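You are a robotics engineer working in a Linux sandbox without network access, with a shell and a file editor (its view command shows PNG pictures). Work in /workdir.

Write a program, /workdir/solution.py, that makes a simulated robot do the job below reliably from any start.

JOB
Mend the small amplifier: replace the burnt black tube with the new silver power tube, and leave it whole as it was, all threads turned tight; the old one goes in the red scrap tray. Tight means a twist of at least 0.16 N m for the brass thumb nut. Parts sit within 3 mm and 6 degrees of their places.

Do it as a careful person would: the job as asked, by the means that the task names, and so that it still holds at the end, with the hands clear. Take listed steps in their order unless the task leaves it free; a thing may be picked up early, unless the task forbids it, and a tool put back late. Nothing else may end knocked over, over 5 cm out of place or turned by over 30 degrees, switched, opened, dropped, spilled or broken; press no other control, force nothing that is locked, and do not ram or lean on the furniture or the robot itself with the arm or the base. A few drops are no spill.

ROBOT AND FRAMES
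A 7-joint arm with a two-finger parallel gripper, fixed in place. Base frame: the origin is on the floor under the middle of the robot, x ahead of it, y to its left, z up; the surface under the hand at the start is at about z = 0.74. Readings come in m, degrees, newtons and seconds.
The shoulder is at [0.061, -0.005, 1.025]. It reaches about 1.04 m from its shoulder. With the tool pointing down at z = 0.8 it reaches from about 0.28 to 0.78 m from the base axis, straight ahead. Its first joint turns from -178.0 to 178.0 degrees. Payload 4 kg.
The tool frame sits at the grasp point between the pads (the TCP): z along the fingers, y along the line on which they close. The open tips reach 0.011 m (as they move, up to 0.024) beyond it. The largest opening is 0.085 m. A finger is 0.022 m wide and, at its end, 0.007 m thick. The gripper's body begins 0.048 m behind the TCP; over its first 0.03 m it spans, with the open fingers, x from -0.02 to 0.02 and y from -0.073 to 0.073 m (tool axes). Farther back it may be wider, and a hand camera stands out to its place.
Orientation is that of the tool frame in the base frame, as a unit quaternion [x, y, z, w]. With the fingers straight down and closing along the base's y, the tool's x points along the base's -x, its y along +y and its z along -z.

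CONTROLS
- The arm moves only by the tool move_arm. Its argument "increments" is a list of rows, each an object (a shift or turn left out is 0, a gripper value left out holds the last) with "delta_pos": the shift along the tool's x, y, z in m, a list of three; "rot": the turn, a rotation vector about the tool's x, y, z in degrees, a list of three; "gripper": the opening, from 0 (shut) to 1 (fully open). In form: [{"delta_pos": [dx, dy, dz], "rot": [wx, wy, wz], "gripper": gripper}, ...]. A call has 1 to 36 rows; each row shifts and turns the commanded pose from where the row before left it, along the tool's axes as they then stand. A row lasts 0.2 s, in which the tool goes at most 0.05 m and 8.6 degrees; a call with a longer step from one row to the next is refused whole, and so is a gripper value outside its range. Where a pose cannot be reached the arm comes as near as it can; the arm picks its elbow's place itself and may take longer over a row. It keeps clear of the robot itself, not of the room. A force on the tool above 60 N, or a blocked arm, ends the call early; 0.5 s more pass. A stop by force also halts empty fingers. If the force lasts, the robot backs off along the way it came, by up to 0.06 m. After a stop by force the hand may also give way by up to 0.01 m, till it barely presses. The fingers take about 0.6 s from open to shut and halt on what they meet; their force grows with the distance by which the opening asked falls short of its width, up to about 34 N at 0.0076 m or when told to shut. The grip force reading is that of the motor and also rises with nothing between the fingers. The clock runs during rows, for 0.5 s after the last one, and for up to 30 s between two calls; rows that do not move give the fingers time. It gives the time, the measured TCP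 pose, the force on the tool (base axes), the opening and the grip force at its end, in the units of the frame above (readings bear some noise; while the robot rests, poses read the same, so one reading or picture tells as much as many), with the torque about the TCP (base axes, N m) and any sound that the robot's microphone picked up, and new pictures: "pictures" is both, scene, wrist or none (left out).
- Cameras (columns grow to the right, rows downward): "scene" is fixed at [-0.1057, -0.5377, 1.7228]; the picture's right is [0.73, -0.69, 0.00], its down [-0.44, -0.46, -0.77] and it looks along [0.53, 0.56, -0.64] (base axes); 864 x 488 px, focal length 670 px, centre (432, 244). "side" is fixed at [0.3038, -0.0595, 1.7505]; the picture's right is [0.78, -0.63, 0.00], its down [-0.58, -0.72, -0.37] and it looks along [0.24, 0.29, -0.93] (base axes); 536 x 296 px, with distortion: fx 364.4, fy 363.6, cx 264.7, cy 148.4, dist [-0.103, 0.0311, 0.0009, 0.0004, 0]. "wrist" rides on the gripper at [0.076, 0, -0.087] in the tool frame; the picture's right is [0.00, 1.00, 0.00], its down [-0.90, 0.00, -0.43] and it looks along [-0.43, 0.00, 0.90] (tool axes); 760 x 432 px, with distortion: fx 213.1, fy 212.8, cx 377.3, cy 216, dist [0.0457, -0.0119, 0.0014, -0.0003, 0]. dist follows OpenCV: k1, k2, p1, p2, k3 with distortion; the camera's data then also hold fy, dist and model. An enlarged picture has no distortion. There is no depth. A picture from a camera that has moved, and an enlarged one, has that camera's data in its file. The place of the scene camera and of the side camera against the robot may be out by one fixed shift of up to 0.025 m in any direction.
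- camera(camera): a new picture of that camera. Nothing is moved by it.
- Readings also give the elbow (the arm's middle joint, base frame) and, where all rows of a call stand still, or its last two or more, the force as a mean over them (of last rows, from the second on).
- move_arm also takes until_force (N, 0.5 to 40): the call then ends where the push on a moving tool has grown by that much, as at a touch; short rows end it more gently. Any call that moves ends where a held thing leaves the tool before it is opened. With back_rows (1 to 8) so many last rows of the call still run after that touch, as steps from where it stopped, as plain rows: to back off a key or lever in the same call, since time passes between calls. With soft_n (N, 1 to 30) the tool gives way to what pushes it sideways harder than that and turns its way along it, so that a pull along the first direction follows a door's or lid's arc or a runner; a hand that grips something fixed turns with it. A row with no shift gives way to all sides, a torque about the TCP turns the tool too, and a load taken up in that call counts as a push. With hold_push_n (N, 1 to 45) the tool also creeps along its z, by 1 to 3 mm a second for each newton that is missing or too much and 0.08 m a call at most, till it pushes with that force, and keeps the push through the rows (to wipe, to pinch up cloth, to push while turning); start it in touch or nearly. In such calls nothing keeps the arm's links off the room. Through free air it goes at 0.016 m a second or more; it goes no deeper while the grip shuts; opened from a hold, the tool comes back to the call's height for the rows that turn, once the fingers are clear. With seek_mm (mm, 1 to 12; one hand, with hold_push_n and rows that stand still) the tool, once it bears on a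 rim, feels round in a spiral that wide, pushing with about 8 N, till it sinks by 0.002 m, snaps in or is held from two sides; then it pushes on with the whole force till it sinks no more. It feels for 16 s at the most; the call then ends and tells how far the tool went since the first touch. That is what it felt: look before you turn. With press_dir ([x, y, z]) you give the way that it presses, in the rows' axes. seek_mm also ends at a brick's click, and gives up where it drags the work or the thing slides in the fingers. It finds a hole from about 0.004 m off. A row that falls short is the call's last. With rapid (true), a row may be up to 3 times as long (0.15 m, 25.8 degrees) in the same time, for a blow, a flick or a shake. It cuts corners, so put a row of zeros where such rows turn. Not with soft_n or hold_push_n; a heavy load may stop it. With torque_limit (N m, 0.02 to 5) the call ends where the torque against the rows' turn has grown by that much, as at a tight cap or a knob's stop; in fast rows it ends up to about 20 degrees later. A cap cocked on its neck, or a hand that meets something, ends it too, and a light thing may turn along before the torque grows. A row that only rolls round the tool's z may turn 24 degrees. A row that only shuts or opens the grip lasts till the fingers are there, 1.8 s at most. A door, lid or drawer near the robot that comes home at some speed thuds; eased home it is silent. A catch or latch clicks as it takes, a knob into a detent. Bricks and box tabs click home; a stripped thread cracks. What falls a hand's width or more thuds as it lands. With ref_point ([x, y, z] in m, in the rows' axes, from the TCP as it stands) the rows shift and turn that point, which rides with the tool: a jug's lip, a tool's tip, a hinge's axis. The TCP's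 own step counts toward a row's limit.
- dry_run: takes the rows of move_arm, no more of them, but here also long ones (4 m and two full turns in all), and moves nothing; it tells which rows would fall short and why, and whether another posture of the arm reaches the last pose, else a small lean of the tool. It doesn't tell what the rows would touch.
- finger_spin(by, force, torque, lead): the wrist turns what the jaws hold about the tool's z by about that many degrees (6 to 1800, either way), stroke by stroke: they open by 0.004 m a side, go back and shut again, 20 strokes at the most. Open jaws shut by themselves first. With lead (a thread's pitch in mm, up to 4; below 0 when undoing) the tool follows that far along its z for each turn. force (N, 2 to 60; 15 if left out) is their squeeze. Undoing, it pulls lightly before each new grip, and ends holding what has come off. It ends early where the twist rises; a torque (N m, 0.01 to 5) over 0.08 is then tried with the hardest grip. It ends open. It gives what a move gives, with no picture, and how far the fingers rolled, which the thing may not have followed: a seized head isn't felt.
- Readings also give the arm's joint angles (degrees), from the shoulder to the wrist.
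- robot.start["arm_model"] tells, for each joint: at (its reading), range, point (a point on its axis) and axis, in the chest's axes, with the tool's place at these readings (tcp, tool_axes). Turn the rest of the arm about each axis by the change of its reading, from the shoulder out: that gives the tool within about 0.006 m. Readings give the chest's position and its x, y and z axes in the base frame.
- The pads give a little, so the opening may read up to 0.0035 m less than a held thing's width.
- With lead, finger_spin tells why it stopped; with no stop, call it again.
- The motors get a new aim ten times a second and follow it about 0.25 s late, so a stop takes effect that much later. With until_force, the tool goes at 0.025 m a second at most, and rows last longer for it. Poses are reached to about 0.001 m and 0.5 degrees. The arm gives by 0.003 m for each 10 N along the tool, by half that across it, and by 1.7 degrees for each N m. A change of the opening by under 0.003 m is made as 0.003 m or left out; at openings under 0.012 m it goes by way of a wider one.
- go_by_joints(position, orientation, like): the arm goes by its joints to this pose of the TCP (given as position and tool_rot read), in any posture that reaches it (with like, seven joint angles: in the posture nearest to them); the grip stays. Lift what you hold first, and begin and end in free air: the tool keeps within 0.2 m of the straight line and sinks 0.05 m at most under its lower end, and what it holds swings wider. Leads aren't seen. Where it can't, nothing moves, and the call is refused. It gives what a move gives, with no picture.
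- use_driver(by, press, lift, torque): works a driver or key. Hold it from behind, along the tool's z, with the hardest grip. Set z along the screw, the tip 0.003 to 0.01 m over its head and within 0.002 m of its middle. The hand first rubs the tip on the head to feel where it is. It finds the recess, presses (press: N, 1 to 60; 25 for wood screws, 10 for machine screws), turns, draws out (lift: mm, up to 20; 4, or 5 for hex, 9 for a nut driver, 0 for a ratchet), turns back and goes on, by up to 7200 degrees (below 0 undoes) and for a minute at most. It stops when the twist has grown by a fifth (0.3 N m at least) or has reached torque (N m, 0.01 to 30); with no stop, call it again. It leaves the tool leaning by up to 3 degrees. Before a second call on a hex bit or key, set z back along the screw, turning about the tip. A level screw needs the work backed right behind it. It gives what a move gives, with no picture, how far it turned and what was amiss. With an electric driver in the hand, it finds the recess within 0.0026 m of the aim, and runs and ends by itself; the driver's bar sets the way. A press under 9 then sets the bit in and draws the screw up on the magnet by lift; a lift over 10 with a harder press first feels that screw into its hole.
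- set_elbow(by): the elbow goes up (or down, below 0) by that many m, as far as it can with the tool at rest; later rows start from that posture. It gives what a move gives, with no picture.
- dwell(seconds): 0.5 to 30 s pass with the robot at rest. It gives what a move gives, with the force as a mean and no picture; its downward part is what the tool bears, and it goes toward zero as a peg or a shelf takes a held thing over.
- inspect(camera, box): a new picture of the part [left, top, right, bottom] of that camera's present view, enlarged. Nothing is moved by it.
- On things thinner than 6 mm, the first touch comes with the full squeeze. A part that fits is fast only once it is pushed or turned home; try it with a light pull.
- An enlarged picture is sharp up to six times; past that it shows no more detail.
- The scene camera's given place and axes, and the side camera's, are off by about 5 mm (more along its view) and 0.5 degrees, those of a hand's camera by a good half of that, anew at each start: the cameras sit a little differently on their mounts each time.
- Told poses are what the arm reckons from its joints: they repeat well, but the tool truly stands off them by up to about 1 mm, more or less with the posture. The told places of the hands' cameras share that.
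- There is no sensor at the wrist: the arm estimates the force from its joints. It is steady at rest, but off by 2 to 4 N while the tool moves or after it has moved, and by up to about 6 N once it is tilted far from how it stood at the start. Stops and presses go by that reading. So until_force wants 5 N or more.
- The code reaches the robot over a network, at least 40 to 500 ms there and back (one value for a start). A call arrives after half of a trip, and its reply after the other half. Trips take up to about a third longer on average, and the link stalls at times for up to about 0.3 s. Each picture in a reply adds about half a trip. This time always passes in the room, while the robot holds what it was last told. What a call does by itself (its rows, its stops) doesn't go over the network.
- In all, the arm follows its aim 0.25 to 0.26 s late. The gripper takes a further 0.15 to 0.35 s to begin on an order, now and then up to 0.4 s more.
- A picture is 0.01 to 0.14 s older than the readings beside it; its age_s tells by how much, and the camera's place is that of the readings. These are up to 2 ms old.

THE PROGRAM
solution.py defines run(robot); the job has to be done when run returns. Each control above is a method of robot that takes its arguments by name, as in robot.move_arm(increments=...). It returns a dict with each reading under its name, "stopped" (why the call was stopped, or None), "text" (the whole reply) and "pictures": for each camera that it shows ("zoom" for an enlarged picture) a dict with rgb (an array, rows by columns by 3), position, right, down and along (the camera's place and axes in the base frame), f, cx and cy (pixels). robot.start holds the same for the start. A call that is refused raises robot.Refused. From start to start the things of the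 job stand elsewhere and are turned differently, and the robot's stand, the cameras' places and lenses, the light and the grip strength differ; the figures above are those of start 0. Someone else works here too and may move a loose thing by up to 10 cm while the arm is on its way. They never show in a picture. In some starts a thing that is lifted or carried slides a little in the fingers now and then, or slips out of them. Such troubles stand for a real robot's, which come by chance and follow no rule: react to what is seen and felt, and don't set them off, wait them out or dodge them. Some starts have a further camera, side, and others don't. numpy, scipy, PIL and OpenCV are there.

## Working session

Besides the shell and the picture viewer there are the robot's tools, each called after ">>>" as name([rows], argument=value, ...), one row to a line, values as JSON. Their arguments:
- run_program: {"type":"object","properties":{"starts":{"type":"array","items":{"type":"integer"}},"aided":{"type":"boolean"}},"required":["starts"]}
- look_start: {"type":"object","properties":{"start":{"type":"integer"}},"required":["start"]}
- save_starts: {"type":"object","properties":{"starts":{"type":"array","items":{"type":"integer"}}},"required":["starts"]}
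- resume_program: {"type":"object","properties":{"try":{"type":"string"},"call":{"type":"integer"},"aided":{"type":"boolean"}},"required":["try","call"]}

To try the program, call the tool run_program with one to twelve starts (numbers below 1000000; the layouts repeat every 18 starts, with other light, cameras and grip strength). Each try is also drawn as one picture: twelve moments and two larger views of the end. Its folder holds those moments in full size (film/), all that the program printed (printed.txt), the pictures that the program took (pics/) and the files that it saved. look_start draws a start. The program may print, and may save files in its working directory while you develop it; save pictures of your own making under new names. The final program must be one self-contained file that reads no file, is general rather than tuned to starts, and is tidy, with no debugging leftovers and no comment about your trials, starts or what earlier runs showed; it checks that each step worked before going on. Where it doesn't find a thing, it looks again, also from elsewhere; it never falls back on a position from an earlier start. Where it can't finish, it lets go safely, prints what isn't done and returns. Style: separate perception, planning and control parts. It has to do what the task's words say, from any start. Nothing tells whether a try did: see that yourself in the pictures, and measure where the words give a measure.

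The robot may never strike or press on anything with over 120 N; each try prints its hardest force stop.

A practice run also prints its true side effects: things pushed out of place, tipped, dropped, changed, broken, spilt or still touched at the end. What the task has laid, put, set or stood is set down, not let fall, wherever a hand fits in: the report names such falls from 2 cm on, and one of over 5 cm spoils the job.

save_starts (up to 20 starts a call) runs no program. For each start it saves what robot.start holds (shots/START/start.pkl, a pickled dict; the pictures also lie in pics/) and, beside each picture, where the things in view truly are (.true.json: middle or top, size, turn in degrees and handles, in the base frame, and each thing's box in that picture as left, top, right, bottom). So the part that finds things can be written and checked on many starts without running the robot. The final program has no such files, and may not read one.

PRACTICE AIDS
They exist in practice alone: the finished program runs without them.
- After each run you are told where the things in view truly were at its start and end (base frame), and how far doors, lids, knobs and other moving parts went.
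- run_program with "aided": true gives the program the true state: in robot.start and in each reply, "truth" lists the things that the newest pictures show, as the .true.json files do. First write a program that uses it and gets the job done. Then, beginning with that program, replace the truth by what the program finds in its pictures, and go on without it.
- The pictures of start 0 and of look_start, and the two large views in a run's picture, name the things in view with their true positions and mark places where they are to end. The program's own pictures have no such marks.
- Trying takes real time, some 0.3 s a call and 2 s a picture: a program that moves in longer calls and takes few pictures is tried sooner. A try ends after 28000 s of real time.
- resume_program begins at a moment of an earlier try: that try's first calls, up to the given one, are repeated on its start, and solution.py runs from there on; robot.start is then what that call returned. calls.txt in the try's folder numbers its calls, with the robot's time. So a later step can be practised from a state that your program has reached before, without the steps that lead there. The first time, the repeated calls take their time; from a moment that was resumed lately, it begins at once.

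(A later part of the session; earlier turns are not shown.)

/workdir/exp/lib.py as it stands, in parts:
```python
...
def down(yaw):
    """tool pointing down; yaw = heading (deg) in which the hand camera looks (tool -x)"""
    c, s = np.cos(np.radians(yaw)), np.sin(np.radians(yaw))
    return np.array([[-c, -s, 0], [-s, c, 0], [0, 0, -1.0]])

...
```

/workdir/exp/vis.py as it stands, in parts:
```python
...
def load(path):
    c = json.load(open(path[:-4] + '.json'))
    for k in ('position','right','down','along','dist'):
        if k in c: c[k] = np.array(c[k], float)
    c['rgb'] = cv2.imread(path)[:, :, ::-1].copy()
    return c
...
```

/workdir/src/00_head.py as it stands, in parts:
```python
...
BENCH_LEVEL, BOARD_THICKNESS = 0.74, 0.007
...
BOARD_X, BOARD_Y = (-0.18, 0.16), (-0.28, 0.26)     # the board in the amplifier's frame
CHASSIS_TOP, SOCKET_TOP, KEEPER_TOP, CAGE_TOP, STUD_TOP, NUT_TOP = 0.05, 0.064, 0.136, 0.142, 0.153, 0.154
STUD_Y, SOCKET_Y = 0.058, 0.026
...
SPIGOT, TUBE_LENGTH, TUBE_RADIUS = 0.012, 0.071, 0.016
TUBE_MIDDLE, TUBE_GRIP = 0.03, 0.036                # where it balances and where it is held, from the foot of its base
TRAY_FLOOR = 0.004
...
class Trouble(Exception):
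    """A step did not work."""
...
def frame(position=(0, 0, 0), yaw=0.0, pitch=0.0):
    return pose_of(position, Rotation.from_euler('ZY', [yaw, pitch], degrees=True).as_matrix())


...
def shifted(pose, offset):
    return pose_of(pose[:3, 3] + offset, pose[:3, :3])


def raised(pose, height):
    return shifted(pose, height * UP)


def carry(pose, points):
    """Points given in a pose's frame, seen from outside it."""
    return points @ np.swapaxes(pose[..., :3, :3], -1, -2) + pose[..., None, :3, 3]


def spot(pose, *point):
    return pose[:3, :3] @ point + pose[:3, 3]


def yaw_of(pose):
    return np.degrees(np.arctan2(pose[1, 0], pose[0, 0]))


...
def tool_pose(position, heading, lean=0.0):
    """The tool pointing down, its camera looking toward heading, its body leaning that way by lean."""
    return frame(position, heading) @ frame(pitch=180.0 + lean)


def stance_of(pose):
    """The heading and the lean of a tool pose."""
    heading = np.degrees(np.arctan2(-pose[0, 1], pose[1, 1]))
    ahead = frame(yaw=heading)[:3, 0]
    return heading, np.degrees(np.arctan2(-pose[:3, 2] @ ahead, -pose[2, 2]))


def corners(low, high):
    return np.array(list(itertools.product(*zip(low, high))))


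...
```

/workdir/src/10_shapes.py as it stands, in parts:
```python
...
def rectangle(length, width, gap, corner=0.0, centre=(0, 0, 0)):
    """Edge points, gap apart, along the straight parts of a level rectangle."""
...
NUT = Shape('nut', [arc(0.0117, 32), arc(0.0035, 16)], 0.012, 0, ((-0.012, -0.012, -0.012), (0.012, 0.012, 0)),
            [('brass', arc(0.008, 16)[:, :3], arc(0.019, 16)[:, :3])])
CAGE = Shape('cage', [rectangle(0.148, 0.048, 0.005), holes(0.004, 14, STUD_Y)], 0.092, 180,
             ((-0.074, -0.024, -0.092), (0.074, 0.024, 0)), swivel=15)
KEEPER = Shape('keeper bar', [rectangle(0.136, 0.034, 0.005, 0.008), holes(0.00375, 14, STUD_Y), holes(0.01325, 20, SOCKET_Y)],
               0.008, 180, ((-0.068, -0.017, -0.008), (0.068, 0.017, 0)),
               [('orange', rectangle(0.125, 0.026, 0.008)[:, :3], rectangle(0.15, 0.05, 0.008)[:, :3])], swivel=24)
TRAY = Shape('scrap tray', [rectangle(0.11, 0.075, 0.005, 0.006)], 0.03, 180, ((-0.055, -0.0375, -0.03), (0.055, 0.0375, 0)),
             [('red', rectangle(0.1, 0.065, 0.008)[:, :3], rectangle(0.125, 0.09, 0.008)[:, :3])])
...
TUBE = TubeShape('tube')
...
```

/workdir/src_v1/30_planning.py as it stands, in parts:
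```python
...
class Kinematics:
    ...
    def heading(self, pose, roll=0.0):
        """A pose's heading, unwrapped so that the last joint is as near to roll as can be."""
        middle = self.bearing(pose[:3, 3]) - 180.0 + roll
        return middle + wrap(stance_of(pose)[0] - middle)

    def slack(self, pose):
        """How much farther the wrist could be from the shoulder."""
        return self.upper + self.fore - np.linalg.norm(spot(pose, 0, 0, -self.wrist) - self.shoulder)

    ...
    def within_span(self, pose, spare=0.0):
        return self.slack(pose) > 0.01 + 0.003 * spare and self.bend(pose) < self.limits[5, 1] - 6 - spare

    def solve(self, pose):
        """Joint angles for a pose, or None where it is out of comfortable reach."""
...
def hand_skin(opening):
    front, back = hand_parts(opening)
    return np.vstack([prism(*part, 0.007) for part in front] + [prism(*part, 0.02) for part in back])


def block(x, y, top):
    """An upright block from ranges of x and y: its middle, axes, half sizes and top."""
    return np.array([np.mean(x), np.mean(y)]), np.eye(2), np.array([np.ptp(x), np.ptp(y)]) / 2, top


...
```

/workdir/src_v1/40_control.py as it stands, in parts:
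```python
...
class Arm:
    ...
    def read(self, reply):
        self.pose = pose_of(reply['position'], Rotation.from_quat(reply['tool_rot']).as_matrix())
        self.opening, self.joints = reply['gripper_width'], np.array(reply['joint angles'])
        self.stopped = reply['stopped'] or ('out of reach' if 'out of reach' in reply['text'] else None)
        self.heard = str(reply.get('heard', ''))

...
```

```bash
cd /workdir && cat > tmp/e2.py <<'EOF'
s=open('/workdir/src/30_planning.py').read()
head=s[:s.index("def block(x, y, top):")]
body='''class Block(NamedTuple):
    """An upright obstacle in the amplifier's frame. Its outline lies by radius around a rectangle."""
    middle: np.ndarray
    axes: np.ndarray
    half: np.ndarray
    radius: float
    top: float

    def distance(self, points):
        beyond = np.abs((points[:, :2] - self.middle) @ self.axes) - self.half
        return np.linalg.norm(np.maximum(beyond, 0), axis=1) - self.radius


def block(x, y, top, radius=0.0):
    return Block(np.array([np.mean(x), np.mean(y)]), np.eye(2), np.array([np.ptp(x), np.ptp(y)]) / 2, radius, top)


def plane(top):
    return block((-2, 2), (-2, 2), top)


GROUND = [block(BOARD_X, BOARD_Y, 0.0), plane(-BOARD_THICKNESS)]
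CHASSIS = ([block((-0.046, 0.105), (-0.115, 0.115), CHASSIS_TOP), block((-0.061, -0.04), (-0.02, 0.07), 0.038),
            block((0.058, 0.1), (-0.014, 0.102), 0.107), block((0.05, 0.06), (0.035, 0.095), 0.098),
            block((0.058, 0.1), (-0.094, -0.036), 0.097), block((0.05, 0.06), (-0.087, -0.043), 0.09)]
           + [block((0, 0), (y, y), top, radius) for y in (-STUD_Y, STUD_Y) for radius, top in ((0.005, 0.128), (0.003, STUD_TOP))])
# Room left for the bottles, the tool tray and the leaning card beyond the board's edges.
SURROUNDINGS = ([block((-0.16, 0.2), (0.275, 0.45), 0.1), block((-0.5, 0.5), (0.45, 0.8), 0.5), block((-0.18, 0.3), (-0.7, -0.318), 0.024)]
                + [block((0.17 + 0.55 * z, 0.5), (-0.25, 0.21), z + 0.03) for z in np.arange(0, 0.27, 0.03)])
LANES = block((-0.06, 0.06), (-0.3, 0.3), 0.2)      # where the hand leans to pull a tube: no place for the cage
LOW_THINGS = plane(0.032)                           # the hand crosses above whatever may lie on the board


class Layout:
    """The amplifier's frame and the loose things, as a height map for the hand and its load."""

    def __init__(self, kinematics):
        self.kinematics, self.amplifier, self.things = kinematics, None, []

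    def at(self, x, y, z, yaw=0.0, pitch=0.0):
        return self.amplifier @ frame((x, y, z), yaw, pitch)

    def tool_at(self, x, y, z, heading, lean=0.0):
        return self.amplifier @ tool_pose((x, y, z), heading, lean)

    def local(self, pose):
        return np.linalg.inv(self.amplifier) @ pose

    # ---- the height map ----

    def block_of(self, thing):
        pose = self.local(thing.pose)
        points, upright = carry(pose, corners(*thing.shape.bounds)), abs(pose[2, 0]) > 0.7
        if upright or not thing.shape.period:
            return Block(pose[:2, 3], np.eye(2), np.zeros(2), thing.shape.bounds[1][1], points[:, 2].max())
        axes = frame(yaw=yaw_of(pose))[:2, :2]
        return Block(points[:, :2].mean(axis=0), axes, np.ptp(points[:, :2] @ axes, axis=0) / 2, 0.0, points[:, 2].max())

    def blocks(self, without=None):
        return CHASSIS + SURROUNDINGS + [self.block_of(thing) for thing in self.things if thing.pose is not None and thing is not without]

    def walls(self, tray):
        solid = self.block_of(tray)
        return [solid._replace(middle=solid.middle + solid.axes @ (side * (solid.half - 0.0015)), half=np.where(side, 0.0015, solid.half))
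                for side in np.vstack([np.eye(2), -np.eye(2)])]

    def lift(self, pose, points, margin, blocks, floor=-1.0):
        """How far points that ride with a pose have to rise to be clear of all blocks by a margin (0 if they are).

        Blocks that end below floor need no margin above them.
        """
        points = carry(self.local(pose), points)
        points, lift = points[points[:, 2].argsort()], 0.0
        for obstacle in blocks:
            top = obstacle.top + (margin if obstacle.top > floor else 0.0)
            low = points[:np.searchsorted(points[:, 2], top - lift)]
            over = obstacle.distance(low) <= margin
            if over.any():
                lift = top - low[over.argmax(), 2]
        return lift

    def underside(self, thing, pose):
        """A level just above the lowest point of a thing."""
        return carry(self.local(pose), thing.skin)[:, 2].min() + 0.003

    def rests(self, thing, pose):
        """Whether a thing could lie like this, on something and within nothing else."""
        local = self.local(pose)
        spine = carry(local, np.linspace(*thing.shape.bounds, 7)[1:-1] * (1, 0, 0))
        level = max(obstacle.top for obstacle in GROUND + self.blocks(without=thing) if obstacle.distance(spine).min() <= 0)
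        return abs(local[2, 3] - thing.shape.rest - level) < BOARD_THICKNESS + 0.002

    def in_view(self, eye, thing, pose):
        """Whether nothing that is known hides a thing."""
        ray = np.linspace(spot(pose, *np.mean(thing.shape.bounds, axis=0)[:2], 0.004), eye, 80)
        return not self.lift(np.eye(4), ray, 0.0, self.blocks(without=thing))

    def settled(self, tube, pose):
        """How a tube lies at a spot on the board or over its edge: with its weight as low as can be."""
        middle, poses = spot(pose, TUBE_MIDDLE, 0, 0), []
        for pitch in np.arange(-10, 10.1, 0.5):
            sunk = frame((*middle[:2], BENCH_LEVEL), yaw_of(pose), pitch)
            poses.append(raised(sunk, self.lift(sunk @ frame((-TUBE_MIDDLE, 0, 0)), tube.skin, 0.0, GROUND)))
        return min(poses, key=lambda lying: lying[2, 3]) @ frame((-TUBE_MIDDLE, 0, 0))

    # ---- ways ----

    def path(self, start, roll, end, points, margin):
        """Poses from start to end: straight up, across at the least safe height, straight down.

        roll is the last joint's angle at the start. The hand stands upright for a wide turn.
        """
        stances = [(self.kinematics.heading(start, roll), stance_of(start)[1]), (self.kinematics.heading(end), stance_of(end)[1])]
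        (first, _), (last, _) = stances
        if abs(last - first) > 45:
            stances[1:1] = [(first + np.sign(last - first) * 15, 0.0), (last - np.sign(last - first) * 15, 0.0)]
        turned = np.r_[0, np.cumsum(np.linalg.norm(np.diff(stances, axis=0), axis=1) + 1e-6)]
        count = int(max(np.linalg.norm((end - start)[:2, 3]) / 0.015, turned[-1] / 7)) + 1
        poses = [tool_pose((1 - share) * start[:3, 3] + share * end[:3, 3],
                           *(np.interp(share * turned[-1], turned, angles) for angles in zip(*stances)))
                 for share in np.linspace(0, 1, count + 1)]
        poses[0], poses[-1] = start, end
        for _ in range(3):
            poses = self.arched(poses, points, margin)
            if all(self.kinematics.within_span(pose) for pose in poses[1:-1]):
                break
            poses[1:-1] = [self.within_reach(pose) for pose in poses[1:-1]]
        return [*poses, end]

    def arched(self, poses, points, margin):
        """Poses raised into one smooth arch that clears all blocks."""
        blocks = self.blocks() + [LOW_THINGS]
        needed = np.pad([pose[2, 3] + self.lift(pose, points, margin, blocks) for pose in poses], 2, mode='edge')
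        needed = np.max([needed[k:k + len(poses)] for k in range(5)], axis=0)
        heights = np.minimum(np.maximum.accumulate(needed), np.maximum.accumulate(needed[::-1])[::-1])
        ramp = 0.012 * np.arange(len(poses))
        for order in (slice(None), slice(None, None, -1)):
            heights[order] = np.maximum.accumulate(heights[order] + ramp) - ramp
        return [raised(pose, height - pose[2, 3]) for pose, height in zip(poses, heights)]

    def within_reach(self, pose):
        """A pose drawn toward the robot as far as needed."""
        inward = -pose[:3, 3] * (1, 1, 0) / np.linalg.norm(pose[:2, 3])
        nearer = (shifted(pose, inward * distance) for distance in np.arange(0, 0.4, 0.004))
        return next((near for near in nearer if self.kinematics.within_span(near, 1.0)), pose)

    # ---- grasps and places ----

    def fits(self, tool, opening, margin, blocks, floor=-1.0):
        """Whether the hand can come down to a pose from above."""
        return (self.kinematics.within_span(raised(tool, 0.03)) and not self.lift(tool, hand_skin(round(opening, 3)), margin, blocks, floor)
                and self.kinematics.solve(tool) is not None)

    def has_room(self, thing, grasp, opening, margin=0.0):
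        return self.fits(thing.pose @ grasp, opening, margin, GROUND + self.blocks(without=thing), self.underside(thing, thing.pose))

    def grasp(self, thing, grasps):
        """The first of some grasps that has room and the opening for it, or None."""
        for spare, margin in ((0.016, 0.004), (0.011, 0.002), (0.007, 0.001)):
            for grasp in grasps:
                if self.has_room(thing, grasp, thing.width + spare, margin):
                    return grasp, thing.width + spare
        return None

    def is_free(self, thing, pose, grasps, margin):
        """Whether there is room at a pose for a thing and for the hand in each of some grasps."""
        floor = self.underside(thing, pose)
        blocks = [obstacle for obstacle in self.blocks(without=thing) if obstacle.top > floor]
        return (not self.lift(pose, thing.skin, margin, blocks + [LANES] * (thing.shape is CAGE))
                and all(self.fits(pose @ grasp, thing.width + 0.02, 0.7 * margin, blocks) for grasp in grasps))

    def board_place(self, thing, grasps, wish, yaws):
        """A free place on the board, as near as can be to a wished (x, y)."""
        low, high = np.transpose([BOARD_X, BOARD_Y])
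        spots = itertools.product(*(np.arange(a + 0.03, b, 0.02) for a, b in zip(low, high)), range(len(yaws)))
        spots = sorted(spots, key=lambda place: np.hypot(*np.subtract(place[:2], wish)) + 0.01 * place[2])
        for margin in (0.013, 0.006):
            for x, y, turn in spots:
                pose = self.at(x, y, thing.shape.rest, yaws[turn])
                extent = carry(self.local(pose), corners(*thing.shape.bounds))[:, :2]
                if (extent > low + 0.008).all() and (extent < high - 0.008).all() and self.is_free(thing, pose, grasps, margin):
                    return pose
        raise Trouble(f'there is no room on the board for the {thing.name}')

    def ledge_place(self, keeper, grip, side):
        """The keeper bar on a front corner of the chassis, with the end that is held over the edge; or None."""
        grasp = np.linalg.inv(grip)
        for yaw in (-90, 90):
            pose = self.at(-0.028, side * 0.105, CHASSIS_TOP + KEEPER.rest, yaw - 10 * side)
            if side * self.local(pose @ grasp)[1, 3] > 0.13 and self.is_free(keeper, pose, [grasp], 0.004):
                return pose
        return None

    def socket_place(self, tube, grip, side):
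        """A tube's pose in a socket, turned so that the leaning hand has room and is well within reach; or None."""
        blocks, best = self.blocks(without=tube), []
        for swing in range(-25, 26, 5):
            pose = self.at(0, side * SOCKET_Y, SOCKET_TOP, swing - 90 * side, -90)
            tool = pose @ np.linalg.inv(grip)
            margin = next((m for m in (0.005, 0.003, 0.001) if self.fits(tool, tube.width + SOCKET_SPARE, m, blocks)), None)
            if margin and self.kinematics.within_span(raised(tool, 0.11)):
                best.append((abs(swing) - 4000 * margin + 1000 * max(0.05 - self.kinematics.slack(tool), 0), swing, pose))
        return min(best)[2] if best else None

    def tray_place(self, tube, grip, tray):
        """A pose for the held tube on the tray's floor, as nearly level and lengthwise as the hand allows."""
        blocks, walls, opening = self.blocks(without=tray), self.walls(tray), round(tube.width + TRAY_SPARE, 3)
        floor = tray.pose[2, 3] - TRAY.rest + TRAY_FLOOR
        options = itertools.product((0, 180), range(-32, 33, 8), range(-24, 17, 8), (0, -0.005, 0.005), (0, -0.006, 0.006))
        options = sorted(options, key=lambda o: abs(o[1]) + 1.5 * abs(o[2] + 4) + 1000 * (abs(o[3]) + abs(o[4])))
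        for margin in (0.008, 0.003):
            for end, swing, tilt, along, across in options:
                pose = tray.pose @ frame((along, across, 0), end + swing, tilt) @ frame(((SPIGOT - TUBE_LENGTH) / 2, 0, 0))
                pose = raised(pose, floor - carry(pose, tube.skin)[:, 2].min())
                tool = pose @ np.linalg.inv(grip)
                if (self.kinematics.within_span(tool) and not self.lift(pose, tube.skin, margin / 2, walls)
                        and not self.lift(tool, hand_skin(opening), margin / 8, walls) and self.fits(tool, opening, margin, blocks)):
                    return pose
        raise Trouble('the hand does not fit into the scrap tray')


def from_above(height, headings):
    return [tool_pose((0, 0, height), heading) for heading in headings]


def on_tube(along, heading, lean, depth):
    """A tube between the finger tips, its axis by depth beyond the TCP."""
    return tool_pose((along, 0, 0), heading, lean) @ frame((0, 0, -depth))


def on_keeper(side):
    """The keeper bar deep between the fingers, by its end on one side of the amplifier."""
    return tool_pose((-side * 0.032, 0, 0.005), 90 - 90 * side)


# Grasps are tool poses in the thing's frame, the best first.
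NUT_GRASP_HEIGHT = 0.0145
GRASPS = {NUT: from_above(NUT_GRASP_HEIGHT - 0.001, (0, 180, -90, 90, -45, 45, -135, 135)),
          CAGE: from_above(0.0, (0, 180)),
          KEEPER: [on_keeper(1), on_keeper(-1)] + from_above(0.017, (0, 180)),
          TUBE: [on_tube(along, heading, lean, depth) for depth in (0.012, 0.017) for lean in (0, 15, -15, 30, -30)
                 for along in (0.032, 0.044, 0.026, 0.053, 0.008) for heading in (0, 180)]}
SOCKET_GRASP = on_tube(TUBE_GRIP, 0, 35, 0.016)     # clears the stud when the tube stands in its socket
SOCKET_SPARE, TRAY_SPARE = 0.011, 0.005             # how much wider than a tube the fingers open there
'''
open('/workdir/src/30_planning.py','w').write(head+body)
EOF
python3 tmp/e2.py; python3 - <<'EOF'
exec(open('/workdir/tmp/dv.py').read())
for o in (.0235,.0295,.0335,.0375,.0395,.0455,.048,.085):
    print(o, hand_skin(o)[:,2].max())
EOF
```

```text
0.0235 0.024687630925978907
0.0295 0.024243999679965864
0.0335 0.02385684828201462
0.0375 0.02339483279151585
0.0395 0.023135174797945454
0.0455 0.022238247574935525
0.048 0.021810779589223568
0.085 0.010972665730671162
```

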